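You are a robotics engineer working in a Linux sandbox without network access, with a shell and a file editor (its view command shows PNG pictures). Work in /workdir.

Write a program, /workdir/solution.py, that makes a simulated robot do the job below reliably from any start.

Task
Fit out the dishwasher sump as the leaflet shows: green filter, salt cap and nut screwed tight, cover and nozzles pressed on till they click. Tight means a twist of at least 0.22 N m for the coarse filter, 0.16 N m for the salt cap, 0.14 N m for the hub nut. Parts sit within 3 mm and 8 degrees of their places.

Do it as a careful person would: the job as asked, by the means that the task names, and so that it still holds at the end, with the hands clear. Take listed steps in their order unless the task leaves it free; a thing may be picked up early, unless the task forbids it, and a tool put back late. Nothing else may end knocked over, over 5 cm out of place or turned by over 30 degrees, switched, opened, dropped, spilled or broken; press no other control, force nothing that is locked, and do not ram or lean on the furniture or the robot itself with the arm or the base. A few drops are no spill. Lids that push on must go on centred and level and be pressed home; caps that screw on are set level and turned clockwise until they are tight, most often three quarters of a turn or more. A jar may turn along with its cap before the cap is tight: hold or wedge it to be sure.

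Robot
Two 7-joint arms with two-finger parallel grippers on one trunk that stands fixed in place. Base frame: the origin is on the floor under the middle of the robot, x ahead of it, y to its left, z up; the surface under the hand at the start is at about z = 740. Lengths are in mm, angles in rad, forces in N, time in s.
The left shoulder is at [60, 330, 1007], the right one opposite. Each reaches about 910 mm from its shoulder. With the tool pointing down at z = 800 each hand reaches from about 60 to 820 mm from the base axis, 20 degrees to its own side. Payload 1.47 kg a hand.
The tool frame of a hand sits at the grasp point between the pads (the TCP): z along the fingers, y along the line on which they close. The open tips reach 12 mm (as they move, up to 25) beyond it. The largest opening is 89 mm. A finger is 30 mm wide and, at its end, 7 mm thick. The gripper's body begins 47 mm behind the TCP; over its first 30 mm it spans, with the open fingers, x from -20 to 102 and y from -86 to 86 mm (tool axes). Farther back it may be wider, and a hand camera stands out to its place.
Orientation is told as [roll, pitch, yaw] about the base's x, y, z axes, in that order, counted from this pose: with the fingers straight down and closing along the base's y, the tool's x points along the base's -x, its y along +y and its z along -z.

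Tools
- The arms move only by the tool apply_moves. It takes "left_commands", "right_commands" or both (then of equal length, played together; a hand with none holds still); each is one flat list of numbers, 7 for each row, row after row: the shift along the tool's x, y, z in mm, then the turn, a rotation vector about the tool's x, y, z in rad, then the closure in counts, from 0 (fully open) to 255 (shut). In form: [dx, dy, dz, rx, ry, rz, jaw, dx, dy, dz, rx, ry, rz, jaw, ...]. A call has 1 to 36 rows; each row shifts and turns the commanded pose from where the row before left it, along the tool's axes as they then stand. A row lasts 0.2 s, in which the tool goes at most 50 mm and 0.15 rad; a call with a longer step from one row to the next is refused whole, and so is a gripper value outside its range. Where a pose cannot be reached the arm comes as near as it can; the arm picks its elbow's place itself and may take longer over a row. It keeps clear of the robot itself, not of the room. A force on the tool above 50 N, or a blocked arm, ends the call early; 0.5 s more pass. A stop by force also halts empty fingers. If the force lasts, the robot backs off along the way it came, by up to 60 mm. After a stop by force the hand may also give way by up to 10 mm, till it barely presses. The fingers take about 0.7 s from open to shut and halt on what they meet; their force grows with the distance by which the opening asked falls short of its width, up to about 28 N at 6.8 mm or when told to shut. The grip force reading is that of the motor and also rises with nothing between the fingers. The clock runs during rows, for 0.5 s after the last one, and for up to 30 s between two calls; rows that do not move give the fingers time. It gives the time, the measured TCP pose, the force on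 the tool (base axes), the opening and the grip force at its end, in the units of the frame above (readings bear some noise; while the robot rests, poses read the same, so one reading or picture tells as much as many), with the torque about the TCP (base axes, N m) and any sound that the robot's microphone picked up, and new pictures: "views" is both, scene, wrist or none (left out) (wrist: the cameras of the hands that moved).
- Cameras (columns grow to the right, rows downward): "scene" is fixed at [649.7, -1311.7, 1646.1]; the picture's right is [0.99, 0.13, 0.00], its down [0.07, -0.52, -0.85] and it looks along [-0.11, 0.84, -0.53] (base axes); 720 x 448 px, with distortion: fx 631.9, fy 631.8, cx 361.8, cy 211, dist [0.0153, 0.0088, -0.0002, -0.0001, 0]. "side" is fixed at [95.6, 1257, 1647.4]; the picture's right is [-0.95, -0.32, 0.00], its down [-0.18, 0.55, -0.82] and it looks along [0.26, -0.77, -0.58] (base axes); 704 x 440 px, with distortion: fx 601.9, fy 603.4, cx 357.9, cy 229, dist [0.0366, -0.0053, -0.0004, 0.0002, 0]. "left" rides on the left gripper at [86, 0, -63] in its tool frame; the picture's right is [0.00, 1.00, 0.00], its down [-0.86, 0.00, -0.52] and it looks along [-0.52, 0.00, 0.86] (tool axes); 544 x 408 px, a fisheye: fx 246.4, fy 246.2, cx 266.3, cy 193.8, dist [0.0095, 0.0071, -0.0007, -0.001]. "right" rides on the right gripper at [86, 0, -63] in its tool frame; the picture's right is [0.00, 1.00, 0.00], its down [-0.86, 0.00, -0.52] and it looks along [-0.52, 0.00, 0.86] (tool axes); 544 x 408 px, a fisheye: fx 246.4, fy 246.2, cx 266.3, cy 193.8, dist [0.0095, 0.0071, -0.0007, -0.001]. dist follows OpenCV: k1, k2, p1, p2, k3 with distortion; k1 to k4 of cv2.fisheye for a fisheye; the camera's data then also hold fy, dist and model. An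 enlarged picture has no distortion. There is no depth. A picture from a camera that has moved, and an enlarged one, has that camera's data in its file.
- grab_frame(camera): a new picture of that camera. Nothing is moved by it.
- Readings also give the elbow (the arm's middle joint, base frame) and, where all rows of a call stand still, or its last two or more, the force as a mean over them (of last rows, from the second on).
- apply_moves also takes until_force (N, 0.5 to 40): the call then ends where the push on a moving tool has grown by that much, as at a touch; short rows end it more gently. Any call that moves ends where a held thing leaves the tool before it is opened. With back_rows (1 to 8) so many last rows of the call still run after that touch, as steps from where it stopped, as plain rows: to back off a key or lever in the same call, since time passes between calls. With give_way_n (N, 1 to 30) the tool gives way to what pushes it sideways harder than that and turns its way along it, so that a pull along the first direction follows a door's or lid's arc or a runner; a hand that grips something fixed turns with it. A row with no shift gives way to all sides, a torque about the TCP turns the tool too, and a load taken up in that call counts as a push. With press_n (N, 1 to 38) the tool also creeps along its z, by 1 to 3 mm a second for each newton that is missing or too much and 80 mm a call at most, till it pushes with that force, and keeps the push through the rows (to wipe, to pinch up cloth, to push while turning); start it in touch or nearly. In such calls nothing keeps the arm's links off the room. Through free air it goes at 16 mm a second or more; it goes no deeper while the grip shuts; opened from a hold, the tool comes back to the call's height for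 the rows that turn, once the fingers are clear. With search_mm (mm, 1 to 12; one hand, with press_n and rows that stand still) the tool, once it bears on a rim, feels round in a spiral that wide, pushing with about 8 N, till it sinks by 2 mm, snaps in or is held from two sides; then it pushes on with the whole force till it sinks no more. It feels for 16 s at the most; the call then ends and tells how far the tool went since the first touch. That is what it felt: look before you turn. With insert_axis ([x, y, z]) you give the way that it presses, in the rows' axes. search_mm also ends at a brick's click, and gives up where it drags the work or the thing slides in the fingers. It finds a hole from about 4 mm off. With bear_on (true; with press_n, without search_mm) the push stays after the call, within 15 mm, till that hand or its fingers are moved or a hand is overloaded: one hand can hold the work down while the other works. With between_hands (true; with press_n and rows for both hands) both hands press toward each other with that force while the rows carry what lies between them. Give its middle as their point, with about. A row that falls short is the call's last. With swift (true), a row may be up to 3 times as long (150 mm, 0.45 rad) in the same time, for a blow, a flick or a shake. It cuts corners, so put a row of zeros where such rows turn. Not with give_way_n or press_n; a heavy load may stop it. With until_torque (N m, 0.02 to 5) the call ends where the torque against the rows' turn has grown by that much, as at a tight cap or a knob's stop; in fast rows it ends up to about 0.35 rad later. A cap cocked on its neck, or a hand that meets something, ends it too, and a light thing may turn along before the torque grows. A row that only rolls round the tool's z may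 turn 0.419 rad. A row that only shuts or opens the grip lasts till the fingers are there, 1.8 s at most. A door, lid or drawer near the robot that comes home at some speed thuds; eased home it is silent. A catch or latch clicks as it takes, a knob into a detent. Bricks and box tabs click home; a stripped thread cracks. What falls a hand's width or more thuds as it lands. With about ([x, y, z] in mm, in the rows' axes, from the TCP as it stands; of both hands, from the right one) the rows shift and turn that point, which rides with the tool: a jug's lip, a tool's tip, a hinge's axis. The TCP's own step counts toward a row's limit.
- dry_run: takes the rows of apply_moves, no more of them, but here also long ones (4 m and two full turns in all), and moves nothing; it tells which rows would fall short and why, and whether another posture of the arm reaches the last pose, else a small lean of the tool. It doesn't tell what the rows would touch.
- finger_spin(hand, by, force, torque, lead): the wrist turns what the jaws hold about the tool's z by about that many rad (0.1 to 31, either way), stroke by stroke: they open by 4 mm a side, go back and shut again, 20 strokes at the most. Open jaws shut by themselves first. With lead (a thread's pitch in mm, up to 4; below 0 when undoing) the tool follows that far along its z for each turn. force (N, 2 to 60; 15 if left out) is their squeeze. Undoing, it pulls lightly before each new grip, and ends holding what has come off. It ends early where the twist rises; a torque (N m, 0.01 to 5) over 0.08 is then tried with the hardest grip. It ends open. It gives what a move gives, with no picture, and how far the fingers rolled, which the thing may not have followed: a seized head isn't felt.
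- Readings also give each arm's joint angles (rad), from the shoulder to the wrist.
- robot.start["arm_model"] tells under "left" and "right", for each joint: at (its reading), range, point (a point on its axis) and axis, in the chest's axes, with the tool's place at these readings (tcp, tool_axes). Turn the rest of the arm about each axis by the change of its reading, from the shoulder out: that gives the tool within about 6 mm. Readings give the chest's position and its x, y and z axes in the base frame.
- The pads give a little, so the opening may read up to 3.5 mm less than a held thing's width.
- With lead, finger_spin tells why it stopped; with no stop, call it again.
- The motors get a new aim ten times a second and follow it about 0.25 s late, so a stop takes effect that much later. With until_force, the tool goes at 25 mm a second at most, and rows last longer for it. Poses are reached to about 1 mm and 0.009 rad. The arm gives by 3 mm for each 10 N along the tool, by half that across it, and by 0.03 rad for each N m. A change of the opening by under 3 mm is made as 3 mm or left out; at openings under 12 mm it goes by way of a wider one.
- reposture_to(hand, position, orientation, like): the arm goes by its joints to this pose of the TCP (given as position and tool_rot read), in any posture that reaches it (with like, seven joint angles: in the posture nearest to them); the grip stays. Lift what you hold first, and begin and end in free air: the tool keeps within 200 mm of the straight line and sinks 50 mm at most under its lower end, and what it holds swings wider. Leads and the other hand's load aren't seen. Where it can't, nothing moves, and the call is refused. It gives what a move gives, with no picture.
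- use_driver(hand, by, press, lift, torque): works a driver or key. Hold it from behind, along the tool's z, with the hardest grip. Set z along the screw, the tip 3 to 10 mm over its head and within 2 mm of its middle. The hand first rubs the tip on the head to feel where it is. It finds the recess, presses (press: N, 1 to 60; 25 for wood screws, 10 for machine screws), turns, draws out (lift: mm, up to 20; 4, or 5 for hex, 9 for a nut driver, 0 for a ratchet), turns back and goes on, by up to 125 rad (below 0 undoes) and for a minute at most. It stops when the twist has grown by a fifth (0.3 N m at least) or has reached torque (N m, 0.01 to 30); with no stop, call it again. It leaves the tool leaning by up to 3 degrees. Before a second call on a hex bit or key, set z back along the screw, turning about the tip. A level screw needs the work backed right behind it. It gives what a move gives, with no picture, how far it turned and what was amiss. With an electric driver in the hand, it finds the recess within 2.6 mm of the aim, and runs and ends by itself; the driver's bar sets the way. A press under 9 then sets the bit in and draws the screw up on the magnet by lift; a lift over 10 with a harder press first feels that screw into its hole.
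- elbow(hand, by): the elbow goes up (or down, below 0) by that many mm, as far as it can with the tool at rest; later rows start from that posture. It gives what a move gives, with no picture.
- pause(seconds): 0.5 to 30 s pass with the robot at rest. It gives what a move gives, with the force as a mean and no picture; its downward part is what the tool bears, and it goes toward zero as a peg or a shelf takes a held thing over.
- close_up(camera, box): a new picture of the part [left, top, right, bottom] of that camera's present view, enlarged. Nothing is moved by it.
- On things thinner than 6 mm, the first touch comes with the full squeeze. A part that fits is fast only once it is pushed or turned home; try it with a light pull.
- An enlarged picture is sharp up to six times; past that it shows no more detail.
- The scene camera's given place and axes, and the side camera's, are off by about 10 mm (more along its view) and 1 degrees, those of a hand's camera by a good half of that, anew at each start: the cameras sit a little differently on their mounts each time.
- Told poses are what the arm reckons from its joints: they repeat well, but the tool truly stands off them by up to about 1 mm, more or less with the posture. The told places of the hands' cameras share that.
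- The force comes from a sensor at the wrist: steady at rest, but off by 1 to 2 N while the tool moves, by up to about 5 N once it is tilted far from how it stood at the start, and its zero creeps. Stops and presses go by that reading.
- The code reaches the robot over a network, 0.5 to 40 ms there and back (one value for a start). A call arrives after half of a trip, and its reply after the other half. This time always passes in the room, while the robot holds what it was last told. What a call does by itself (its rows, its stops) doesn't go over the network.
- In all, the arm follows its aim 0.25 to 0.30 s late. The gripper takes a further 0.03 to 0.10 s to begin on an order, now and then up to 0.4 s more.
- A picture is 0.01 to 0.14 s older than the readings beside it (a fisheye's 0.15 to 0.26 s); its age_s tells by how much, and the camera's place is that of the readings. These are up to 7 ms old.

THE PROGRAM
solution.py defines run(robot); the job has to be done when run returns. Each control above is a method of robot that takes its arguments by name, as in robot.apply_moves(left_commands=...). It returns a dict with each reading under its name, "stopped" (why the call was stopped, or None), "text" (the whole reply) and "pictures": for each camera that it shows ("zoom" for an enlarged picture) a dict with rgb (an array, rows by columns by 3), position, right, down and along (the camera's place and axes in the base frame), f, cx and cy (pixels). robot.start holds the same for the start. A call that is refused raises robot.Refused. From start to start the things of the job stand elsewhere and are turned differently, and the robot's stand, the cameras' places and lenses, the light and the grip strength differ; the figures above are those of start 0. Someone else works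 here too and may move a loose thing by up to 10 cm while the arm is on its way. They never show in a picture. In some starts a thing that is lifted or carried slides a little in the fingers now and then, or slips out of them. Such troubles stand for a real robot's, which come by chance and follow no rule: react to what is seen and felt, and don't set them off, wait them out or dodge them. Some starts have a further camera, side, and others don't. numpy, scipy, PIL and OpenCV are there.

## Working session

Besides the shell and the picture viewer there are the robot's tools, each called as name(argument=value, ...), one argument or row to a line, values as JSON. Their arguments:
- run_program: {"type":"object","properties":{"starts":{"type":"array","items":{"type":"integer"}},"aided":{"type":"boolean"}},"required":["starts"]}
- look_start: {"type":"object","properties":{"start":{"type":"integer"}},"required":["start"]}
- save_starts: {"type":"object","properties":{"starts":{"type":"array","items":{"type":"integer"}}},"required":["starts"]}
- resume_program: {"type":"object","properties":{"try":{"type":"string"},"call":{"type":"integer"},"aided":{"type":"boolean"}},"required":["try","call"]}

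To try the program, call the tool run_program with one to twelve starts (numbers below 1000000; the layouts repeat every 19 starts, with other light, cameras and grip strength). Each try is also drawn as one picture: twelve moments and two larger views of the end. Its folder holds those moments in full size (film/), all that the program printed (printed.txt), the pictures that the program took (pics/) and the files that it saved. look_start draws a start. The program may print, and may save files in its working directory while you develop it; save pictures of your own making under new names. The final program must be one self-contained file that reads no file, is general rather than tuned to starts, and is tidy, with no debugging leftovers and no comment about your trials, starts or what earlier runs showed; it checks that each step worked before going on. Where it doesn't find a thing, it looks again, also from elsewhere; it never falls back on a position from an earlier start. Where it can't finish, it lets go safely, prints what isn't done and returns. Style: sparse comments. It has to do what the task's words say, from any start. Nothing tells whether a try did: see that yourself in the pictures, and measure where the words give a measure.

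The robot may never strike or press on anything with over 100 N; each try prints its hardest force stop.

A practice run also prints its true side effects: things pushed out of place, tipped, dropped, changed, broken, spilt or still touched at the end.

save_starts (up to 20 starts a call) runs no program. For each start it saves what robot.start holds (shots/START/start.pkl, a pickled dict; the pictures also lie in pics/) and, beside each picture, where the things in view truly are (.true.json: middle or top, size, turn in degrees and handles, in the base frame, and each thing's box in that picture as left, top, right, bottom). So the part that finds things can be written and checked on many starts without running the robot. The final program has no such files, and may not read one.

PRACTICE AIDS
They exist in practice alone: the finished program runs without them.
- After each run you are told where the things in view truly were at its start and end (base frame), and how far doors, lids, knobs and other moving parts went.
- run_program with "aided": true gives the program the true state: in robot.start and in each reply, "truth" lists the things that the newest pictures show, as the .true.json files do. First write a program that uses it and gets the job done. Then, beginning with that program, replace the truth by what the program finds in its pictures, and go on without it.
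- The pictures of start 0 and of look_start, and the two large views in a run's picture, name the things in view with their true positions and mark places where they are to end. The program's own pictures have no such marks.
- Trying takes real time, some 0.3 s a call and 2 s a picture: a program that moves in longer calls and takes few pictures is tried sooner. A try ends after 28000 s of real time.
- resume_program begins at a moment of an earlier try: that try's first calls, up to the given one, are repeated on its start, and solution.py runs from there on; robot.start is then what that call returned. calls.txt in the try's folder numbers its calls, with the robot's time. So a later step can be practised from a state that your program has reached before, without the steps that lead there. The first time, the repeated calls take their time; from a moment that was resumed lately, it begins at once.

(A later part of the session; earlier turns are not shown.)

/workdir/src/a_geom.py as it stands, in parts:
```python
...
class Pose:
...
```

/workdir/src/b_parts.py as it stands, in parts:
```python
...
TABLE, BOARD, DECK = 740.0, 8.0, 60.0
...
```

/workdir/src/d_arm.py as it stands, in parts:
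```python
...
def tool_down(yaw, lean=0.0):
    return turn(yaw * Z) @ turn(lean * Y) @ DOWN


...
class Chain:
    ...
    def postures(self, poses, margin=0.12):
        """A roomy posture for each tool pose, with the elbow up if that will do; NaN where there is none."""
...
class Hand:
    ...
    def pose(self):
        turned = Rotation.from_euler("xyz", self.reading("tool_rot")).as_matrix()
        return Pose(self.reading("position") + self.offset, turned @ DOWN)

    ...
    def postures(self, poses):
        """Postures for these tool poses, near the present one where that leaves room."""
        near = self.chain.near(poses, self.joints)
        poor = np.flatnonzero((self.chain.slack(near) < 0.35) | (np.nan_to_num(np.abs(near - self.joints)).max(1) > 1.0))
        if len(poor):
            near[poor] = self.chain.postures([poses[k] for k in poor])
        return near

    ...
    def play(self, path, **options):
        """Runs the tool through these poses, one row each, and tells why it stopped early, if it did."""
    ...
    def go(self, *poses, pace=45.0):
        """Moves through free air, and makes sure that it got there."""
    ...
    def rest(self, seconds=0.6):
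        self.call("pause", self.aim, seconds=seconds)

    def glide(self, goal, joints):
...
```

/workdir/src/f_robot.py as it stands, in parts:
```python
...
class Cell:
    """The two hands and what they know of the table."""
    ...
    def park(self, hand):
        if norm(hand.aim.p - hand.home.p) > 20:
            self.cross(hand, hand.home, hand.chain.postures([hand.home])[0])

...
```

```bash
cd /workdir; awk '$1>=1135' runs/041_start0/log.txt | grep -v "joints allow" | cut -c1-230 | head -150
```

```text
1135 1704.8     fit#207 sits hub nut v [269] score 0.76 [574.69 110.21 861.07] tilt 0.2>-76 yaw -140.9 moved [ 0.3   0.36 -0.03] [ 0.23  0.06 -1.95]
1135 1704.8 < sits True cpu 0.3
1135 1704.8 ===== teal nozzle cpu 156
1135 1704.8 > study right teal nozzle
1136 1707.5       . r repos 0  [532.8 -74.7 908.7] F [-0.4  0.1 -0.2] Tz -0.01 w 88.4 
1141 1717.2       . r repos 0  [483.2 -24.6 908.3] F [-0.4 -0.1 -0.5] Tz -0.01 w 88.4 
1144 1719.4     fit#208 study teal nozzle v [270, 271] score 1.56 [526.84 -33.25 749.57] tilt 90.0>-93 yaw 177.2 moved [-0.24  1.12  0.89] [-5.1   4.94 22.8 ]
1144 1719.4     fit#209 settle teal nozzle v [270, 271] score 0.76 [526.84 -33.25 749.56] tilt 90.0>-93 yaw 177.5 moved [-0.   -0.    0.57] [-0.    0.   -0.01]
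1144 1719.4 < study True cpu 0.8
1144 1719.4 > settings  teal nozzle
1144 1719.4 < settings  cpu 0.4
1144 1719.4 > detour  teal nozzle 
1144 1719.4 < detour <right cost 5.0 [526.13 -49.57 770.  ] tilt 40.1>-93 yaw -92.5 w 18+12 q [ 0.38  0.5   0.    2.09  1.28  0.66 -2.24]> <right cost 3.0 [ 600.   -205.34  778.76] tilt 40.1>-90 yaw -90.0 w 18+12 q [-0.02  0.6   0
1144 1719.4 > pick teal nozzle <right cost 5.0 [526.13 -49.57 770.  ] tilt 40.1>-93 yaw -92.5 w 18+12 q [ 0.38  0.5   0.    2.09  1.28  0.66 -2.24]>
1147 1730.9       . r repos 0  [525.2 -50.2 909.8] F [-0.7 -0.1 -0.4] Tz -0.06 w 30.4 
1151 1735.9     fit#210 pick teal nozzle v [272] score 0.79 [526.64 -33.   749.48] tilt 90.0>-92 yaw 177.0 moved [-0.19  0.25 -0.09] [ 0.03 -0.    0.04]
1155 1739.6     fit#211 check_grip teal nozzle v [273] score 0.82 [526.61 -32.91 784.4 ] tilt 89.9>-92 yaw 178.8 moved [ 0.15 -0.05  0.03] [-0.2   0.11  0.05]
1155 1739.6 > put_down right <right cost 3.0 [ 600.   -205.34  778.76] tilt 40.1>-90 yaw -90.0 w 18+12 q [-0.02  0.6   0.03  1.88  0.92  0.91 -2.25]>
1157 1742.0       . r repos 0  [ 600.1 -206.1  906. ] F [-0.5  0.4 -0.4] Tz -0.04 w 17.7 
1161 1749.3 > study right teal nozzle
1163 1752.4       . r repos 0  [ 590.1 -194.6  823.9] F [-0.3  0.2 -0.4] Tz -0.01 w 88.7 
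1166 1756.2       . r repos 0  [ 606.8 -192.9  823.7] F [-0.5  0.1 -0.3] Tz 0.0 w 88.7 
1168 1757.3     fit#212 study teal nozzle v [274, 275] score 1.47 [ 599.63 -189.21  757.57] tilt 90.1>-90 yaw 179.6 moved [-0.33  0.3   0.16] [0.42 5.04 0.13]
1168 1757.3     fit#213 settle teal nozzle v [274, 275] score 0.72 [ 599.63 -189.21  757.55] tilt 90.0>-90 yaw 180.0 moved [-0.   -0.    0.54] [ 0.05 -0.   -0.02]
1168 1757.3 < study True cpu 0.7
1168 1757.3 > settings  teal nozzle
1168 1757.3 < settings  cpu 0.4
1168 1757.3 > pick teal nozzle <right cost 1.5 [ 599.78 -216.54  775.66] tilt 4.1>-90 yaw 90.3 w 18+12 q [0.19 0.53 0.   1.92 0.11 0.69 1.67]>
1170 1762.5       . r repos 0  [ 599.4 -217.5  816. ] F [-0.5  0.1 -0.5] Tz -0.01 w 30.4 
1173 1766.0     fit#214 pick teal nozzle v [276] score 0.80 [ 600.05 -189.47  757.4 ] tilt 89.9>-90 yaw -179.0 moved [ 0.41 -0.27 -0.12] [-0.16  0.   -0.07]
1177 1769.6     fit#215 check_grip teal nozzle v [277] score 0.76 [ 599.96 -189.37  791.84] tilt 89.9>-90 yaw -179.0 moved [0.14 0.   0.04] [0.02 0.   0.09]
1177 1769.6 > plug right
1179 1772.9       . r repos 0  [544.9 -22.7 936.1] F [-0.8 -0.2 -0.7] Tz 0.06 w 17.7 
1180 1774.7       . r repos 0  [492.  174.4 935.3] F [-1.1 -0.5 -0.3] Tz 0.09 w 17.7 
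1183 1777.0     fit#216 check_grip teal nozzle v [278] score 0.78 [511.06 173.31 882.7 ] tilt 0.2>104 yaw -16.2 moved [-0.19  0.04  0.31] [-0.05 -0.06  0.  ]
1184 1777.0     fit#217 sight_arm spray arm v [279] score 0.35 [574.48 110.02 845.71] tilt 0.4>-160 yaw 77.1 moved [0.04 0.18 0.62] [ 0.13 -0.36 -0.43]
1184 1777.0     fit#218 sight_arm spray arm v [279] score 0.82 [574.69 110.95 844.6 ] tilt 1.4>8 yaw 88.8 moved [ 0.49  1.15 -0.49] [-0.15  1.43  3.56]
1184 1777.0     fit#219 sight_arm spray arm v [279] score 0.84 [574.7  110.96 844.63] tilt 1.5>4 yaw 88.9 moved [ 0.5   1.15 -0.47] [-0.11  1.45 -0.13]
1184 1777.0     fit#220 sight_arm spray arm v [279] score 0.84 [574.75 110.97 844.6 ] tilt 1.4>3 yaw 89.0 moved [ 0.56  1.15 -0.49] [-0.11  1.44 -3.86]
1187 1779.7     fit#221 plug socket v [279, 280] score 0.90 [575.32 165.86 852.6 ] tilt 0.0>168 yaw -16.1 moved [-0.45 -0.09  0.98] [-0.   -0.02  0.  ]
1207 1800.6 < plug True cpu 0.5
1207 1800.6 > sits right teal nozzle
1210 1805.0       . r repos 0  [557.  153.5 933.2] F [-0.8 -0.3 -0.4] Tz 0.05 w 88.7 
1211 1806.6       . r repos 0  [558.  139.7 932.5] F [-0.5  0.2 -0.6] Tz -0.02 w 88.7 
1214 1808.7     fit#222 sits teal nozzle v [281] score 0.80 [575.35 165.61 851.92] tilt 1.6>-95 yaw -15.9 moved [-0.97 -0.63  0.29] [ 1.6  -0.14  0.8 ]
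1214 1808.7 < sits True cpu 0.5
1214 1808.7 ===== teal nozzle cpu 165
1214 1808.7 > study right teal nozzle
1215 1811.2       . r repos 0  [440.1 -71.  863.7] F [-0.5  0.  -0.4] Tz -0.01 w 88.7 
1220 1818.9       . r repos 0  [447.3 -49.2 839.3] F [-0.3  0.2 -0.6] Tz 0.0 w 88.7 
1223 1821.2     fit#223 study teal nozzle v [282, 283] score 1.48 [434.32 -61.34 749.29] tilt 89.9>15 yaw 104.1 moved [0.71 0.85 0.91] [20.09 -0.34  2.94]
1223 1821.2     fit#224 settle teal nozzle v [282, 283] score 0.65 [434.33 -61.34 749.3 ] tilt 89.9>15 yaw 104.4 moved [-0.   -0.    0.31] [ 0.01 -0.05  0.03]
1223 1821.2 < study True cpu 0.8
1223 1821.2 > settings  teal nozzle
1223 1821.2 < settings  cpu 0.2
1223 1821.2 > detour  teal nozzle 
1223 1821.2 < detour <right cost 1.8 [446.47 -64.39 766.72] tilt 0.1>-165 yaw -75.4 w 22+12 q [ 0.6   0.34  0.    2.25 -0.    0.55 -1.22]> <right cost 1.9 [365.2  137.   767.41] tilt 0.0>73 yaw -30.0 w 22+12 q [ 0.99  0.57  0.    
1223 1821.2 > pick teal nozzle <right cost 1.8 [446.47 -64.39 766.72] tilt 0.1>-165 yaw -75.4 w 22+12 q [ 0.6   0.34  0.    2.25 -0.    0.55 -1.22]>
1225 1828.4       . r repos 0  [445.7 -64.6 806.6] F [-0.4  0.1 -0.3] Tz 0.0 w 33.7 
1228 1831.9     fit#225 pick teal nozzle v [284] score 0.83 [433.88 -61.49 749.3 ] tilt 90.0>14 yaw 103.8 moved [-0.41 -0.28 -0.01] [-0.01  0.04 -0.74]
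1233 1836.4     fit#226 check_grip teal nozzle v [285] score 0.84 [434.08 -61.66 783.74] tilt 89.9>14 yaw 103.3 moved [-0.07 -0.01 -0.24] [ 0.02 -0.15 -0.15]
1233 1836.4 > put_down right <right cost 1.9 [365.2  137.   767.41] tilt 0.0>73 yaw -30.0 w 22+12 q [ 0.99  0.57  0.    1.87  0.    0.7  -1.63]>
1235 1839.4       . r repos 0  [365.3 135.4 872.4] F [-0.5  0.2 -0.7] Tz 0.0 w 21.9 
1239 1846.4 > study left teal nozzle
1241 1849.7       . r repos 0  [ 306.3 -193.   941.7] F [-0.5  0.2 -0.6] Tz -0.01 w 34.0 
1242 1851.8       . r repos 0  [ 248.8 -520.9 1060.7] F [-0.4  0.4 -0.5] Tz 0.0 w 34.0 
1243 1853.5       . l repos 0  [301.6 329.1 935.4] F [ 0.3  0.2 -0.3] Tz 0.0 w 88.7 
1244 1855.0       . l repos 0  [352.6 139.2 812.6] F [-0.2  0.3 -0.8] Tz 0.0 w 88.4 
1247 1858.9       . l repos 0  [360.2 134.1 812.8] F [ 0.1  0.2 -0.5] Tz 0.01 w 88.7 
1249 1860.0     fit#227 study teal nozzle v [286, 287] score 1.52 [353.91 130.63 749.5 ] tilt 89.8>58 yaw 67.6 moved [-0.13 -0.03  0.44] [ -8.7  -14.66  -0.76]
1249 1860.0     fit#228 settle teal nozzle v [286, 287] score 0.76 [353.91 130.62 749.51] tilt 89.9>58 yaw 85.8 moved [ 0.   -0.    0.52] [ 0.04 -0.03 -0.02]
1249 1860.0 < study True cpu 0.9
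1249 1860.0 > settings  teal nozzle
1249 1860.0 < settings  cpu 0.2
1249 1860.0 > pick teal nozzle <left cost 2.6 [368.33 153.8  767.67] tilt 4.0>58 yaw -121.9 w 18+12 q [0.5  0.06 0.   2.66 0.17 0.43 1.36]>
1251 1865.4       . l repos 0  [368.  153.8 806. ] F [ 0.2 -0.1  0. ] Tz 0.01 w 30.4 
1254 1868.9     fit#229 pick teal nozzle v [288] score 0.76 [354.21 130.01 749.41] tilt 89.8>58 yaw 69.8 moved [ 0.29 -0.6  -0.08] [ 0.09 -0.05  0.09]
1259 1873.4     fit#230 check_grip teal nozzle v [289] score 0.77 [354.69 129.84 785.51] tilt 89.7>58 yaw 65.2 moved [ 0.82 -0.42  1.25] [ 0.13 -0.08 -0.35]
1259 1873.4 > plug left
1261 1876.3       . l repos 0  [434.8  85.  879.2] F [ 0.1 -0.1 -1. ] Tz -0.01 w 17.7 
1262 1878.1       . l repos 0  [501.1  17.6 908. ] F [ 0.4 -0.1 -0.4] Tz 0.04 w 17.7 
1264 1879.2     fit#231 check_grip teal nozzle v [290] score 0.75 [515.45  25.27 881.96] tilt 0.3>159 yaw 28.2 moved [-0.12 -0.09  0.18] [-0.1  -0.18  0.  ]
1265 1879.2     fit#232 sight_arm spray arm v [291] score 0.63 [574.96 110.02 843.11] tilt 0.8>-31 yaw 90.0 moved [ 0.35 -1.   -1.52] [0.43 0.63 5.48]
1265 1879.2     fit#233 sight_arm spray arm v [291] score 0.64 [575.21 110.15 842.81] tilt 0.8>-31 yaw 90.0 moved [ 0.61 -0.87 -1.81] [0.41 0.68 1.66]
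1265 1879.2     fit#234 sight_arm spray arm v [291] score 0.61 [574.49 109.74 843.42] tilt 0.8>-22 yaw 90.1 moved [-0.1  -1.26 -1.2 ] [ 0.31  0.79 -2.02]
1268 1881.9     fit#235 plug socket v [291, 292] score 0.97 [572.81  53.62 852.68] tilt 0.0>20 yaw 30.0 moved [-2.4  -1.53  2.86] [-0.    0.01 -0.  ]
1288 1902.0 < plug True cpu 0.4
1288 1902.0 > sits left teal nozzle
1290 1905.3       . l repos 0  [563.9  51.6 915.2] F [-0.1  0.2 -0.6] Tz -0.04 w 88.7 
1291 1906.8       . l repos 0  [570.8  59.4 924.7] F [ 0.1  0.4 -0.6] Tz -0.01 w 88.7 
1293 1908.0     fit#236 sits teal nozzle v [293] score 0.22 [573.98  55.13 850.33] tilt 4.1>-23 yaw 30.4 moved [-0.69 -0.33  0.49] [1.59 3.8  0.19]
1293 1908.0 < sits False cpu 0.3
1293 1908.0 > recover 
1293 1908.0 > study left teal nozzle
1294 1909.0       . l repos 0  [570.   59.7 924.7] F [-0.3  0.2 -0.2] Tz 0.0 w 88.7 
1297 1916.4       . l repos 0  [570.1  50.5 924.5] F [ 0.1  0.  -0.3] Tz 0.0 w 88.7 
1299 1917.5     fit#237 study teal nozzle v [294, 295] score 1.12 [563.32  54.91 854.09] tilt 29.8>8 yaw 23.6 moved [-5.98  0.82  2.33] [-8.08 25.46 -7.94]
1299 1917.5     fit#238 study teal nozzle v [294, 295] score 1.12 [563.32  54.91 854.09] tilt 29.8>8 yaw 23.6 moved [-5.98  0.82  2.33] [-8.08 25.46 -7.94]
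1299 1917.5 < study True cpu 2.0
1299 1917.5 > settings  teal nozzle
1299 1917.5 < settings  cpu 0.1
1299 1917.5 > pick teal nozzle <left cost 2.4 [561.11  54.98 886.81] tilt 56.2>-174 yaw -172.4 w 18+12 q [ 0.64  0.23 -0.    2.21 -1.76  0.62  2.3 ]>
1302 1926.8       . l repos 0  [570.8  56.  948. ] F [ 0.2  0.2 -0.2] Tz 0.02 w 30.8 
1306 1931.3     fit#239 pick teal nozzle v [296] score 0.51 [561.85  53.6  853.84] tilt 30.0>8 yaw 23.9 moved [-1.42 -1.28 -0.28] [-0.04  0.26  0.26]
1311 1935.6     fit#240 check_grip teal nozzle v [297] score 0.37 [571.33  53.76 884.17] tilt 30.2>15 yaw 23.9 moved [-0.42 -0.87 -1.19] [-3.14 -0.45  1.71]
1311 1935.6 > plug left
1313 1939.3       . l repos 0  [504.5  13.5 932.5] F [-0.2  0.2 -0.4] Tz -0.01 w 17.7 
1316 1942.2     fit#241 check_grip teal nozzle v [298] score 0.44 [520.89  23.02 879.79] tilt 2.5>-143 yaw 44.9 moved [ 0.82  0.36 -0.63] [ 1.43 -1.94 -0.13]
1317 1942.2     fit#242 sight_arm spray arm v [299] score 0.69 [574.77 110.36 843.16] tilt 0.9>-4 yaw 97.5 moved [-0.31  0.2   0.34] [0.09 0.94 3.52]
1317 1942.2     fit#243 sight_arm spray arm v [299] score 0.69 [574.87 110.4  843.09] tilt 0.9>-5 yaw 97.5 moved [-0.22  0.24  0.28] [ 0.07  0.94 -0.32]
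1317 1942.2     fit#244 sight_arm spray arm v [299] score 0.31 [573.93 111.03 841.36] tilt 0.2>-167 yaw 101.4 moved [-1.32  0.87 -1.46] [ 0.06 -0.24 -0.22]
1320 1944.9     fit#245 plug socket v [299, 300] score 0.96 [581.    55.02 851.84] tilt 0.0>-99 yaw 52.5 moved [-0.97 -0.81  1.69] [ 0. -0. -0.]
1331 1956.7   ! SETBACK in plug the teal nozzle did not find its socket
1331 1956.7 > recover 
1332 1958.1 > plug left
1333 1959.1       . l repos 0  [516.6   4.8 909.7] F [ 0.   0.3 -0.4] Tz -0.01 w 17.7 
1335 1960.2     fit#246 check_grip teal nozzle v [301] score 0.45 [531.62  16.16 879.8 ] tilt 0.6>-124 yaw 52.6 moved [ 0.34  0.31 -0.62] [ 0.42 -0.25 -0.02]
1336 1960.2     fit#247 sight_arm spray arm v [302] score 0.59 [575.25 111.19 842.42] tilt 0.9>-14 yaw 99.2 moved [ 0.6   0.8  -0.73] [0.23 0.89 1.69]
1336 1960.2     fit#248 sight_arm spray arm v [302] score 0.58 [574.59 110.53 843.24] tilt 1.0>-6 yaw 99.2 moved [-0.03  0.15  0.08] [ 0.09  1.04 -2.17]
1339 1963.0     fit#249 plug socket v [302, 303] score 0.96 [582.44  55.2  852.04] tilt 0.0>-118 yaw 54.2 moved [-1.62 -1.7   2.62] [ 0. -0. -0.]
1350 1974.8   ! SETBACK in plug the teal nozzle did not find its socket
1350 1974.8 > recover 
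1351 1976.1 > plug left
1352 1977.7       . l repos 0  [501.3  43.  908.6] F [ 0.1  0.2 -0.3] Tz 0.03 w 17.7 
1354 1978.8     fit#250 check_grip teal nozzle v [304] score 0.47 [521.21  46.08 878.21] tilt 1.5>172 yaw 24.0 moved [ 0.71  0.19 -0.64] [-0.24 -1.31 -0.08]
1355 1978.8     fit#251 sight_arm spray arm v [305] score 0.83 [575.19 109.4  842.91] tilt 1.1>28 yaw 99.3 moved [ 0.08 -1.72  0.49] [-0.5   0.97  0.13]
1355 1978.8     fit#252 sight_arm spray arm v [305] score 0.83 [575.33 109.43 842.81] tilt 1.2>24 yaw 99.4 moved [ 0.23 -1.7   0.38] [-0.52  1.05 -3.68]
1358 1981.5     fit#253 plug socket v [305, 306] score 0.96 [583.03  55.24 851.93] tilt 0.0>-72 yaw 24.3 moved [-1.08  0.11  2.02] [0. 0. 0.]
1379 2002.3 < plug False cpu 0.4
1379 2002.3 > sits left teal nozzle
1381 2005.8       . l repos 0  [574.   55.9 918.3] F [-0.2  0.1 -0.3] Tz -0.04 w 88.7 
1382 2007.1       . l repos 0  [578.   58.9 921.6] F [0.2 0.  0. ] Tz -0.01 w 88.7 
1383 2008.3       . l repos 0  [582.4  61.1 924.2] F [ 0.1  0.1 -0.3] Tz 0.0 w 88.7 
1385 2009.5     fit#254 sits teal nozzle v [307] score 0.27 [584.65  53.86 848.66] tilt 3.9>175 yaw 25.0 moved [-0.33 -1.22 -1.27] [-0.39 -3.85  0.51]
1385 2009.5 < sits False cpu 0.4
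1385 2009.5 > recover 
1385 2009.5 > study left teal nozzle
1386 2011.2       . l repos 0  [580.   58.9 923.6] F [ 0.1  0.4 -0.4] Tz 0.0 w 88.7 
1389 2016.9       . l repos 0  [588.2  48.8 923.3] F [ 0.1  0.3 -0.1] Tz 0.0 w 88.7 
1391 2018.0     fit#255 study teal nozzle v [308, 309] score 1.11 [592.89  48.85 869.97] tilt 89.3>146 yaw 177.9 moved [-0.15  1.06 10.46] [-106.88   10.63   88.68]
1391 2018.0     fit#256 study teal nozzle v [308, 309] score 1.30 [588.02  57.74 858.02] tilt 28.0>-167 yaw -178.3 moved [-0.94  2.64  8.09] [-40.64 -14.37 152.23]
1391 2018.0 < study True cpu 2.2
1391 2018.0 > settings  teal nozzle
1391 2018.0 < settings  cpu 0.2
1391 2018.0 > detour  teal nozzle 
1391 2018.0 < detour <left cost 3.3 [588.67  55.39 887.08] tilt 5.3>-58 yaw -175.6 w 18+12 q [ 0.5   0.56 -0.    1.49 -0.05  1.17  0.59]> <left cost 3.7 [347.35 132.7  767.49] tilt 59.9>-150 yaw -150.0 w 18+12 q [ 2.17  0.57 -1.  
1391 2018.0 > pick teal nozzle <left cost 3.3 [588.67  55.39 887.08] tilt 5.3>-58 yaw -175.6 w 18+12 q [ 0.5   0.56 -0.    1.49 -0.05  1.17  0.59]>
1393 2026.3       . l repos 0  [588.9  54.8 926. ] F [-0.1  0.2 -0.6] Tz 0.0 w 30.8 
1396 2029.8     fit#257 pick teal nozzle v [310] score 0.32 [588.27  58.47 858.01] tilt 28.0>-168 yaw -179.3 moved [ 0.22  0.83 -0.01] [-0.05 -0.01 -1.07]
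1401 2034.1     fit#258 check_grip teal nozzle v [311] score 0.35 [589.3   59.65 893.17] tilt 32.6>-162 yaw -179.9 moved [0.32 0.02 0.02] [ 3.66 -3.67  1.46]
```

```bash
cd /workdir; head -c 300 runs/041_start0/calls.txt; ls runs/041_start0 | grep -v "^v" ; sed -n '1177,1210p;1259,1290p' runs/041_start0/calls.txt | cut -c1-200; awk '$1>=1187 && $1<=1207' runs/041_start0/log.txt | cut -c1-150
```

```text
1 3.2 s reposture_to
2 5.4 s reposture_to
3 7.1 s reposture_to
4 8.2 s apply_moves
5 10.1 s reposture_to
6 11.1 s apply_moves
7 12.2 s pause
8 12.2 s close_up
9 13.4 s apply_moves
10 14.9 s reposture_to
11 15.9 s apply_moves
12 17.0 s pause
13 17.1 s close_up
14 18.3 s apply_moves
15 20.9 s reposturcalls.txt
dev.pkl
film
film.png
log.txt
pics
printed.txt
solution.py
1177 1769.6 s close_up
1178 1771.2 s apply_moves
1179 1772.9 s reposture_to
1180 1774.7 s reposture_to
1181 1775.8 s apply_moves
1182 1777.0 s pause
1183 1777.0 s close_up
1184 1777.1 s close_up
1185 1778.5 s apply_moves
1186 1779.7 s pause
1187 1779.7 s close_up
1188 1780.7 s apply_moves
1189 1781.4 s apply_moves
1190 1782.2 s apply_moves
1191 1783.0 s apply_moves
1192 1783.7 s apply_moves
1193 1785.2 s apply_moves
1194 1786.0 s apply_moves
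1195 1787.6 s apply_moves
1196 1789.1 s apply_moves
1197 1790.7 s apply_moves
1198 1792.2 s apply_moves
1199 1793.8 s apply_moves
1200 1794.5 s apply_moves
1201 1795.3 s apply_moves
1202 1796.1 s apply_moves
1203 1796.8 s apply_moves
1204 1797.6 s apply_moves
1205 1798.3 s apply_moves
1206 1799.4 s apply_moves
1207 1800.6 s apply_moves
1208 1801.8 s apply_moves
1209 1803.1 s apply_moves
1210 1805.0 s reposture_to
1259 1873.5 s close_up
1260 1874.6 s apply_moves
1261 1876.3 s reposture_to
1262 1878.1 s reposture_to
1263 1879.2 s pause
1264 1879.2 s close_up
1265 1879.3 s close_up
1266 1880.8 s apply_moves
1267 1881.9 s pause
1268 1882.0 s close_up
1269 1883.0 s apply_moves
1270 1883.7 s apply_moves
1271 1884.5 s apply_moves
1272 1885.2 s apply_moves
1273 1886.0 s apply_moves
1274 1886.8 s apply_moves
1275 1887.5 s apply_moves
1276 1889.1 s apply_moves
1277 1890.6 s apply_moves
1278 1892.2 s apply_moves
1279 1893.8 s apply_moves
1280 1895.3 s apply_moves
1281 1896.1 s apply_moves
1282 1896.8 s apply_moves
1283 1897.6 s apply_moves
1284 1898.3 s apply_moves
1285 1899.1 s apply_moves
1286 1899.9 s apply_moves
1287 1900.8 s apply_moves
1288 1902.0 s apply_moves
1289 1903.3 s apply_moves
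1290 1905.3 s reposture_to
1187 1779.7     fit#221 plug socket v [279, 280] score 0.90 [575.32 165.86 852.6 ] tilt 0.0>168 yaw -16.1 moved [-0.45 -0.09  0.98] [-0.   -0.02  0.  
1188 1780.7       . r apply 2  [556.2 163.6 897.1] F [-1.1 -0.3 -0.4] Tz 0.05 w 17.7 right joints allow a turn about the tool's z of: [0.524, -5.411]
1189 1781.4       . r apply 1  [556.3 163.3 894.8] F [-1.1 -0.3 -0.3] Tz 0.06 w 17.7 right joints allow a turn about the tool's z of: [0.524, -5.411]
1190 1782.2       . r apply 1  [556.3 163.4 892.8] F [-1.1 -0.3 -0.6] Tz 0.06 w 17.7 right joints allow a turn about the tool's z of: [0.524, -5.411]
1191 1783.0       . r apply 1  [556.3 163.5 891. ] F [-1.4 -0.4 -0.6] Tz 0.08 w 17.7 right joints allow a turn about the tool's z of: [0.524, -5.411]
1192 1783.7       . r apply 1  [556.5 163.5 889.6] F [-1.1 -0.3 -0.4] Tz 0.05 w 17.7 right joints allow a turn about the tool's z of: [0.524, -5.411]
1193 1785.2       . r apply 1  [555.6 163.2 887.6] F [-1.2 -0.6  1.8] Tz 0.06 w 17.7 right joints allow a turn about the tool's z of: [0.524, -5.411]
1194 1786.0       . r apply 1  [555.9 163.2 887.2] F [-1.7 -1.1  4.6] Tz 0.05 w 17.7 right joints allow a turn about the tool's z of: [0.524, -5.411]
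1195 1787.6       . r apply 5 {'press_n': 3.6} [556.4 163.6 887.3] F [-0.8 -1.3  2.9] Tz 0.06 w 17.7 right joints allow a turn about the tool's z of: 
1196 1789.1       . r apply 5 {'press_n': 3.6} [556.1 165.8 887. ] F [-0.9 -1.5  3.2] Tz 0.03 w 17.7 right joints allow a turn about the tool's z of: 
1197 1790.7       . r apply 5 {'press_n': 3.6} [555.8 167.7 885.3] F [-1.1 -2.6  2.3] Tz 0.05 w 17.7 right joints allow a turn about the tool's z of: 
1198 1792.2       . r apply 5 {'press_n': 7.6} [556.5 167.5 883.8] F [-1.7 -3.6  6.3] Tz 0.03 w 17.7 right joints allow a turn about the tool's z of: 
1199 1793.8       . r apply 5 {'press_n': 16.6} [557.6 167.5 877. ] F [-1.9 -4.7 10.8] Tz -0.03 w 17.7 right joints allow a turn about the tool's z of
1200 1794.5       . r apply 1  [557.7 167.5 877.3] F [-1.4 -4.3  8.9] Tz -0.02 w 17.7 right joints allow a turn about the tool's z of: [0.524, -5.411]
1201 1795.3       . r apply 1  [557.6 167.4 877.4] F [-0.8 -3.7  6.7] Tz 0.03 w 17.7 right joints allow a turn about the tool's z of: [0.524, -5.411]
1202 1796.1       . r apply 1  [557.3 167.5 877.8] F [-0.6 -3.4  5.3] Tz 0.04 w 17.7 right joints allow a turn about the tool's z of: [0.524, -5.411]
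1203 1796.8       . r apply 1  [556.9 167.5 877.9] F [-0.4 -3.1  4. ] Tz 0.04 w 17.7 right joints allow a turn about the tool's z of: [0.524, -5.411]
1204 1797.6       . r apply 1  [556.9 167.5 878.1] F [-1.  -3.4  3. ] Tz 0.02 w 17.7 right joints allow a turn about the tool's z of: [0.524, -5.411]
1205 1798.3       . r apply 1  [556.7 167.6 878.1] F [-0.7 -3.2  1.8] Tz 0.04 w 17.7 right joints allow a turn about the tool's z of: [0.524, -5.411]
1206 1799.4       . r apply 1  [555.3 169.4 878.1] F [-1.2 -0.4 -0.4] Tz 0.07 w 29.6 right joints allow a turn about the tool's z of: [0.524, -5.411]
1207 1800.6       . r apply 3  [555.1 169.  908.1] F [-1.2 -0.4 -0.5] Tz 0.07 w 29.6 right joints allow a turn about the tool's z of: [0.698, -5.411]
1207 1800.6 < plug True cpu 0.5
1207 1800.6 > sits right teal nozzle
```

```bash
cd /workdir; awk '$1>=1268 && $1<=1288' runs/041_start0/log.txt | sed 's/left joints allow.*\]//' | cut -c1-150; ./py dev/ov.py 041_start0 /tmp/o.png -c 3 -s 420 231 235:1 236 237:0 237:1 241
```

```text
1268 1881.9     fit#235 plug socket v [291, 292] score 0.97 [572.81  53.62 852.68] tilt 0.0>20 yaw 30.0 moved [-2.4  -1.53  2.86] [-0.    0.01 -0.  ]
1269 1883.0       . l apply 2  [557.5  49.3 895.4] F [-0.1 -0.2 -0.2] Tz 0.05 w 17.7 
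1270 1883.7       . l apply 1  [558.9  49.3 893.5] F [ 0.  -0.2 -0.6] Tz 0.06 w 17.7 
1271 1884.5       . l apply 1  [558.7  49.4 891.6] F [ 0.  -0.2 -0.5] Tz 0.06 w 17.7 
1272 1885.2       . l apply 1  [557.6  49.2 889.5] F [ 0.  -0.1 -0.3] Tz 0.05 w 17.7 
1273 1886.0       . l apply 1  [558.9  49.5 887.6] F [-0.1  0.  -0.5] Tz 0.03 w 17.7 
1274 1886.8       . l apply 1  [557.8  49.5 885.9] F [-0.3  0.3  1.3] Tz 0.04 w 17.7 
1275 1887.5       . l apply 1  [558.2  49.5 885.5] F [-0.9  0.7  4.4] Tz 0.04 w 17.7 
1276 1889.1       . l apply 5 {'press_n': 3.8} [559.2  49.1 885.5] F [-0.2  1.6  4.1] Tz 0.05 w 17.7 
1277 1890.6       . l apply 5 {'press_n': 3.8} [558.9  47.8 885.3] F [-0.1  1.6  3.8] Tz 0.05 w 17.7 
1278 1892.2       . l apply 5 {'press_n': 3.8} [558.4  45.6 883.6] F [-0.9  2.9  2.8] Tz 0.07 w 17.7 
1279 1893.8       . l apply 5 {'press_n': 7.8} [558.8  45.8 880.8] F [-0.4  2.5  6.1] Tz 0.05 w 17.7 
1280 1895.3       . l apply 5 {'press_n': 16.8} [559.4  45.7 875.1] F [-1.6  3.5 14. ] Tz 0.09 w 17.7  / heard: snap
1281 1896.1       . l apply 1  [559.5  45.7 875.3] F [ 0.2  2.6 10.1] Tz 0.09 w 17.7 
1282 1896.8       . l apply 1  [559.4  45.7 875.4] F [0.7 2.6 8. ] Tz 0.03 w 17.7 
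1283 1897.6       . l apply 1  [559.1  45.9 876. ] F [1.2 2.3 5.1] Tz 0.0 w 17.7 
1284 1898.3       . l apply 1  [559.   45.9 876.2] F [0.7 2.  3.7] Tz 0.04 w 17.7 
1285 1899.1       . l apply 1  [558.7  45.9 876.5] F [0.8 2.  2.2] Tz 0.02 w 17.7 
1286 1899.9       . l apply 1  [558.3  45.7 876.4] F [0.6 2.5 2. ] Tz 0.02 w 17.7 
1287 1900.8       . l apply 1  [557.8  44.4 876.8] F [ 0.   0.1 -0.6] Tz 0.01 w 30.4 
1288 1902.0       . l apply 3  [558.   44.5 906.9] F [ 0.   0.2 -0.6] Tz 0.01 w 30.4 
1288 1902.0 < plug True cpu 0.4
1288 1902.0 > sits left teal nozzle
```

View /tmp/o.png

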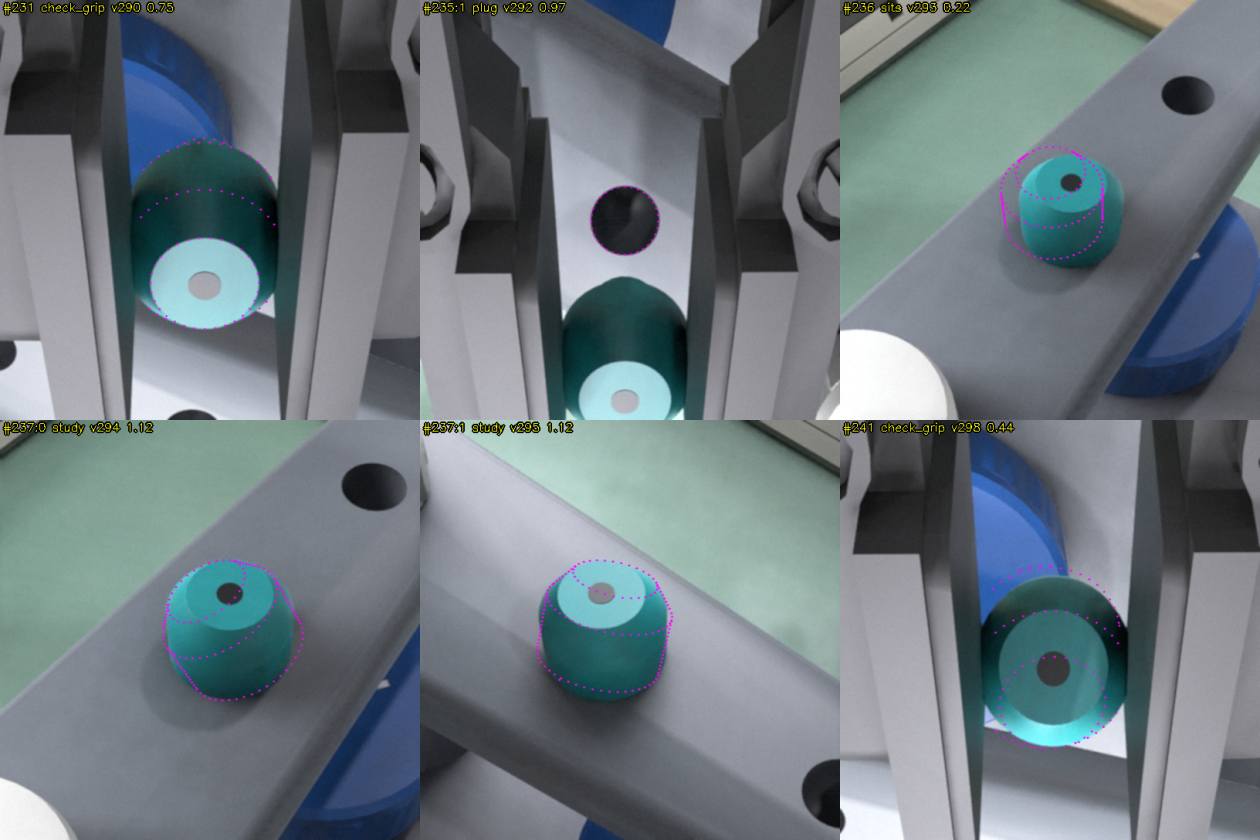

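```bash
cd /workdir; cat build.sh; cat > dev/x30.py <<'EOF'

np.set_printoptions(precision=1, suppress=True, linewidth=220)
def run(robot):
    cell = Cell(robot); cell.unknown = TABLE + 100
    out = open('log.txt', 'w')
    for hand, spots in ((cell.hands[1], [((560, -50, 900), tool_down(0.3)), ((600, 100, 900), tool_down(0.5, -1.5)), ((420, -250, 900), tool_down(-1.0))]),):
        cell.park(cell.hands[0])
        for p, R in spots:
            goal = Pose(p, R)
            q = hand.postures([goal + 30 * Z])[0]
            if np.isnan(q).any():
                print('no posture', p, file=out); continue
            hand.glide(goal + 40 * Z, q)
            for name in ('plain', 'still2', 'rest+plain', 'gain.25', 'big', 'rest+rest'):
                hand.go(goal + [3, -2, 40]); hand.go(goal + 20 * Z, pace=10)
                errs = [hand.pose.p - hand.aim.p]
                if name.startswith('rest'):
                    hand.rest(1.0); errs.append(hand.pose.p - hand.aim.p)
                want = goal + 20 * Z
                for k in range(8):
                    step = 4 if name == 'big' else 1.5
                    want = want + -step * Z
                    aim = hand.aim + -step * Z
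                    if name == 'gain.25': aim = aim + 0.25 * (want.p - hand.pose.p) * [1, 1, 0]
                    hand.play([aim] * (3 if name == 'still2' else 1))
                    if name == 'rest+rest': hand.rest(0.5)
                    errs.append(hand.pose.p - want.p)
                errs = np.array(errs)
                print(p, name, '\n  x', errs[:, 0], '\n  y', errs[:, 1], '\n  z', errs[:, 2], file=out)
    out.close()
EOF
./build.sh src/a_geom.py src/b_parts.py src/c_vision.py src/c2_spot.py src/d_arm.py src/e_plan.py src/f_robot.py dev/x30.py; wc -l solution.py
```

```text
#!/bin/sh
# usage: build.sh files...  -> solution.py
cd /workdir && cat "$@" > solution.py && python3 -m py_compile solution.py && wc -l solution.py
1302 solution.py
1302 solution.py
```

run_program(
  starts=[0],
)

```text
start 0: the program ran to its end; ended at 205 s after 219 calls; force stops 0; side effects: none; picture: runs/042_start0/film.png
truly, at the start (base frame, mm): dishwasher sump middle [515.0, 110.0, 805.0], turned -90.0 degrees; pump impeller middle [676.0, 383.0, 758.0], turned 147.0 degrees; check valve middle [649.0, 221.0, 754.0], turned 51.0 degrees; sieve plate middle [626.0, 493.0, 764.0], turned -82.0 degrees; fine filter middle [508.0, 548.0, 778.0], turned -13.0 degrees; bearing ring middle [524.0, -235.0, 757.0], turned -94.0 degrees; spare spray arm middle [539.0, -348.0, 756.0], turned 16.0 degrees; pump cover middle [529.0, 288.0, 757.0], turned 19.0 degrees; coarse filter middle [499.0, 429.0, 778.0], turned -89.0 degrees; salt cap middle [351.0, 430.0, 756.0], turned 144.0 degrees; hub nut middle [650.0, -142.0, 756.0], turned -112.0 degrees; orange nozzle middle [352.0, -96.0, 749.0], turned 29.0 degrees; teal nozzle middle [444.0,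 -60.0, 749.0], turned 103.0 degrees; teal nozzle middle [526.0, -45.0, 749.0], turned -3.0 degrees; teal nozzle middle [498.0, -159.0, 757.0], turned -150.0 degrees; teal nozzle middle [378.0, -37.0, 749.0], turned 153.0 degrees
truly, at the end (base frame, mm): dishwasher sump middle [515.0, 110.0, 805.0], turned -90.0 degrees; pump impeller middle [676.0, 383.0, 758.0], turned 147.0 degrees; check valve middle [649.0, 221.0, 754.0], turned 51.0 degrees; sieve plate middle [626.0, 493.0, 764.0], turned -82.0 degrees; fine filter middle [508.0, 548.0, 778.0], turned -13.0 degrees; bearing ring middle [524.0, -235.0, 757.0], turned -94.0 degrees; spare spray arm middle [539.0, -348.0, 756.0], turned 16.0 degrees; pump cover middle [529.0, 288.0, 757.0], turned 19.0 degrees; coarse filter middle [499.0, 429.0, 778.0], turned -89.0 degrees; salt cap middle [351.0, 430.0, 756.0], turned 144.0 degrees; hub nut middle [650.0, -142.0, 756.0], turned -112.0 degrees; orange nozzle middle [352.0, -96.0, 749.0], turned 29.0 degrees; teal nozzle middle [444.0, -60.0, 749.0], turned 103.0 degrees; teal nozzle middle [526.0, -45.0, 749.0], turned -3.0 degrees; teal nozzle middle [498.0, -159.0, 757.0], turned -150.0 degrees; teal nozzle middle [378.0, -37.0, 749.0], turned 153.0 degrees
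```

```bash
cd /workdir; cat runs/042_start0/log.txt
```

```text
(560, -50, 900) plain 
  x [-0.1 -0.6 -0.5 -0.3 -0.3 -0.4 -0.4 -0.3 -0.1] 
  y [ 0.1 -0.5 -0.5 -0.4 -0.3 -0.2 -0.1 -0.3 -0.2] 
  z [ 0.   0.3 -0.7 -0.5 -0.1  0.3 -0.4  0.  -0.6]
(560, -50, 900) still2 
  x [-0.5 -0.2 -0.3 -0.1 -0.3 -0.5 -0.2 -0.3 -0.2] 
  y [-0.3 -0.1  0.1 -0.1  0.1  0.1  0.1  0.2  0.3] 
  z [ 0.2  0.  -0.7 -0.2 -0.6  0.  -0.4  0.  -0.5]
(560, -50, 900) rest+plain 
  x [-0.9 -0.6 -0.3 -0.4 -0.5 -0.5 -0.6 -0.5 -0.5 -0.5] 
  y [-0.4 -0.4 -0.6 -0.4 -0.3 -0.3 -0.3 -0.4 -0.3 -0.4] 
  z [-0.4 -0.1 -0.4 -0.2 -0.2 -0.7 -0.2  0.3 -0.9 -0.3]
(560, -50, 900) gain.25 
  x [-0.6 -0.6 -0.3 -0.1 -0.2  0.  -0.1  0.   0.1] 
  y [-1.1 -0.7 -0.6  0.1 -0.4 -0.3 -0.3 -0.4  0.2] 
  z [-0.4  0.  -0.8 -0.4  0.2 -1.1 -0.5  0.  -0.2]
(560, -50, 900) big 
  x [-0.7 -0.8 -0.5 -0.4 -0.5 -0.4 -0.3 -0.3 -0.5] 
  y [-0.8 -0.8 -0.4 -0.3 -0.7 -0.3 -0.5 -0.5 -0.4] 
  z [-0.1 -0.3 -0.6 -0.9 -1.  -0.5 -0.8 -0.7 -0.7]
(560, -50, 900) rest+rest 
  x [-1.1 -0.9 -0.6 -0.6 -0.7 -0.4 -0.6 -0.3 -0.3 -0.6] 
  y [-0.6 -0.7 -0.6 -0.7 -0.8 -0.6 -0.6 -0.4 -0.4 -0.3] 
  z [-1.  -0.7 -0.2 -0.7  0.  -0.7 -0.1 -0.6 -0.2 -0.3]
(600, 100, 900) plain 
  x [-0.3  0.  -0.1 -0.1  0.1 -0.1  0.5  0.3  0.2] 
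  y [ 0.4 -0.1  0.1  0.1  0.  -0.2  0.   0.1 -0.1] 
  z [ 0.1  0.   0.5 -0.2  0.2 -0.2  0.1  0.6 -0.1]
(600, 100, 900) still2 
  x [-0.9 -0.5 -0.7 -0.6 -0.4 -0.5 -0.3 -0.4 -0.4] 
  y [0.4 0.2 0.1 0.2 0.3 0.2 0.1 0.  0.1] 
  z [ 0.  -0.5  0.2 -0.5  0.2 -0.4 -0.1  0.5 -0.1]
(600, 100, 900) rest+plain 
  x [-0.6 -0.5 -0.3 -0.4 -0.2 -0.3 -0.5 -0.2 -0.3 -0.2] 
  y [ 0.3  0.1 -0.1 -0.2  0.  -0.2 -0.1 -0.1 -0.1  0.1] 
  z [ 0.2  0.1  0.4 -0.4  0.1 -0.6 -0.2  0.4 -0.5 -0.1]
(600, 100, 900) gain.25 
  x [-0.6 -0.6 -0.1 -0.5 -0.6 -0.5  0.6 -0.3  0.2] 
  y [0.1 0.1 0.  0.2 0.  0.  0.2 0.1 0.3] 
  z [-0.6  0.1 -0.5 -0.2 -0.6 -0.1 -1.  -0.2 -0.3]
(600, 100, 900) big 
  x [-0.9 -0.6 -0.3 -0.4  0.   0.1  0.6  1.3  1.8] 
  y [0.  0.2 0.1 0.  0.  0.3 0.6 0.7 0.9] 
  z [-0.2 -0.6 -0.9  0.2 -0.6  1.4  4.9  8.1 11.6]
(600, 100, 900) rest+rest 
  x [-0.1  0.  -0.1 -0.2 -0.2 -0.3 -0.1 -0.1 -0.1  0. ] 
  y [ 0.  -0.2 -0.4 -0.3 -0.4 -0.4 -0.2 -0.2 -0.4 -0.2] 
  z [-0.4 -0.6 -0.6 -0.9 -0.3 -1.2 -0.7 -0.1 -0.7 -0.3]
(420, -250, 900) plain 
  x [ 0.   0.1  0.   0.2  0.  -0.2 -0.3  0.1  0. ] 
  y [ 0.1  0.1  0.2  0.1  0.  -0.1  0.   0.1  0.1] 
  z [-0.5  0.  -0.2  0.1 -0.4 -0.1  0.3 -0.4  0. ]
(420, -250, 900) still2 
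  x [-0.4 -0.3  0.1  0.1 -0.1  0.  -0.1 -0.1 -0.1] 
  y [-0.2 -0.3 -0.3 -0.1 -0.2 -0.2 -0.3 -0.2 -0.2] 
  z [-0.3  0.2 -0.7 -0.2 -0.4 -0.1 -0.5 -0.1 -0.7]
(420, -250, 900) rest+plain 
  x [-0.7 -0.7 -0.4 -0.2 -0.5 -0.4 -0.5 -0.4 -0.2 -0.3] 
  y [-0.2 -0.3 -0.2  0.  -0.2 -0.2 -0.2 -0.2 -0.2 -0.3] 
  z [-1.2 -0.8 -0.6  0.  -0.4  0.2 -0.6 -0.2  0.1 -0.8]
(420, -250, 900) gain.25 
  x [-0.5 -0.4 -0.6  0.  -0.3 -0.2 -0.2  0.3  0. ] 
  y [ 0.1  0.2  0.2 -1.1 -0.1  0.  -0.2  0.1 -0.2] 
  z [-0.6 -0.1 -0.6 -0.4 -1.1 -0.6 -0.1 -1.1 -0.6]
(420, -250, 900) big 
  x [-0.3  0.3 -0.6 -0.5 -0.3 -0.3 -0.5 -0.9 -0.6] 
  y [-0.1 -0.1  0.  -0.1  0.  -0.4 -0.3 -0.3 -0.3] 
  z [-0.9 -0.3 -0.4 -0.3 -0.9 -0.6 -0.4 -0.5 -0.7]
(420, -250, 900) rest+rest 
  x [-0.2 -0.2 -0.3 -0.2 -0.2  0.1 -0.4 -0.3 -0.4 -0.3] 
  y [-0.1 -0.2 -0.4 -0.6 -0.2 -0.3 -0.3 -0.2 -0.4 -0.4] 
  z [-0.5 -0.5 -1.  -0.5 -0.8 -0.5 -0.4 -0.9 -0.6 -1. ]
```

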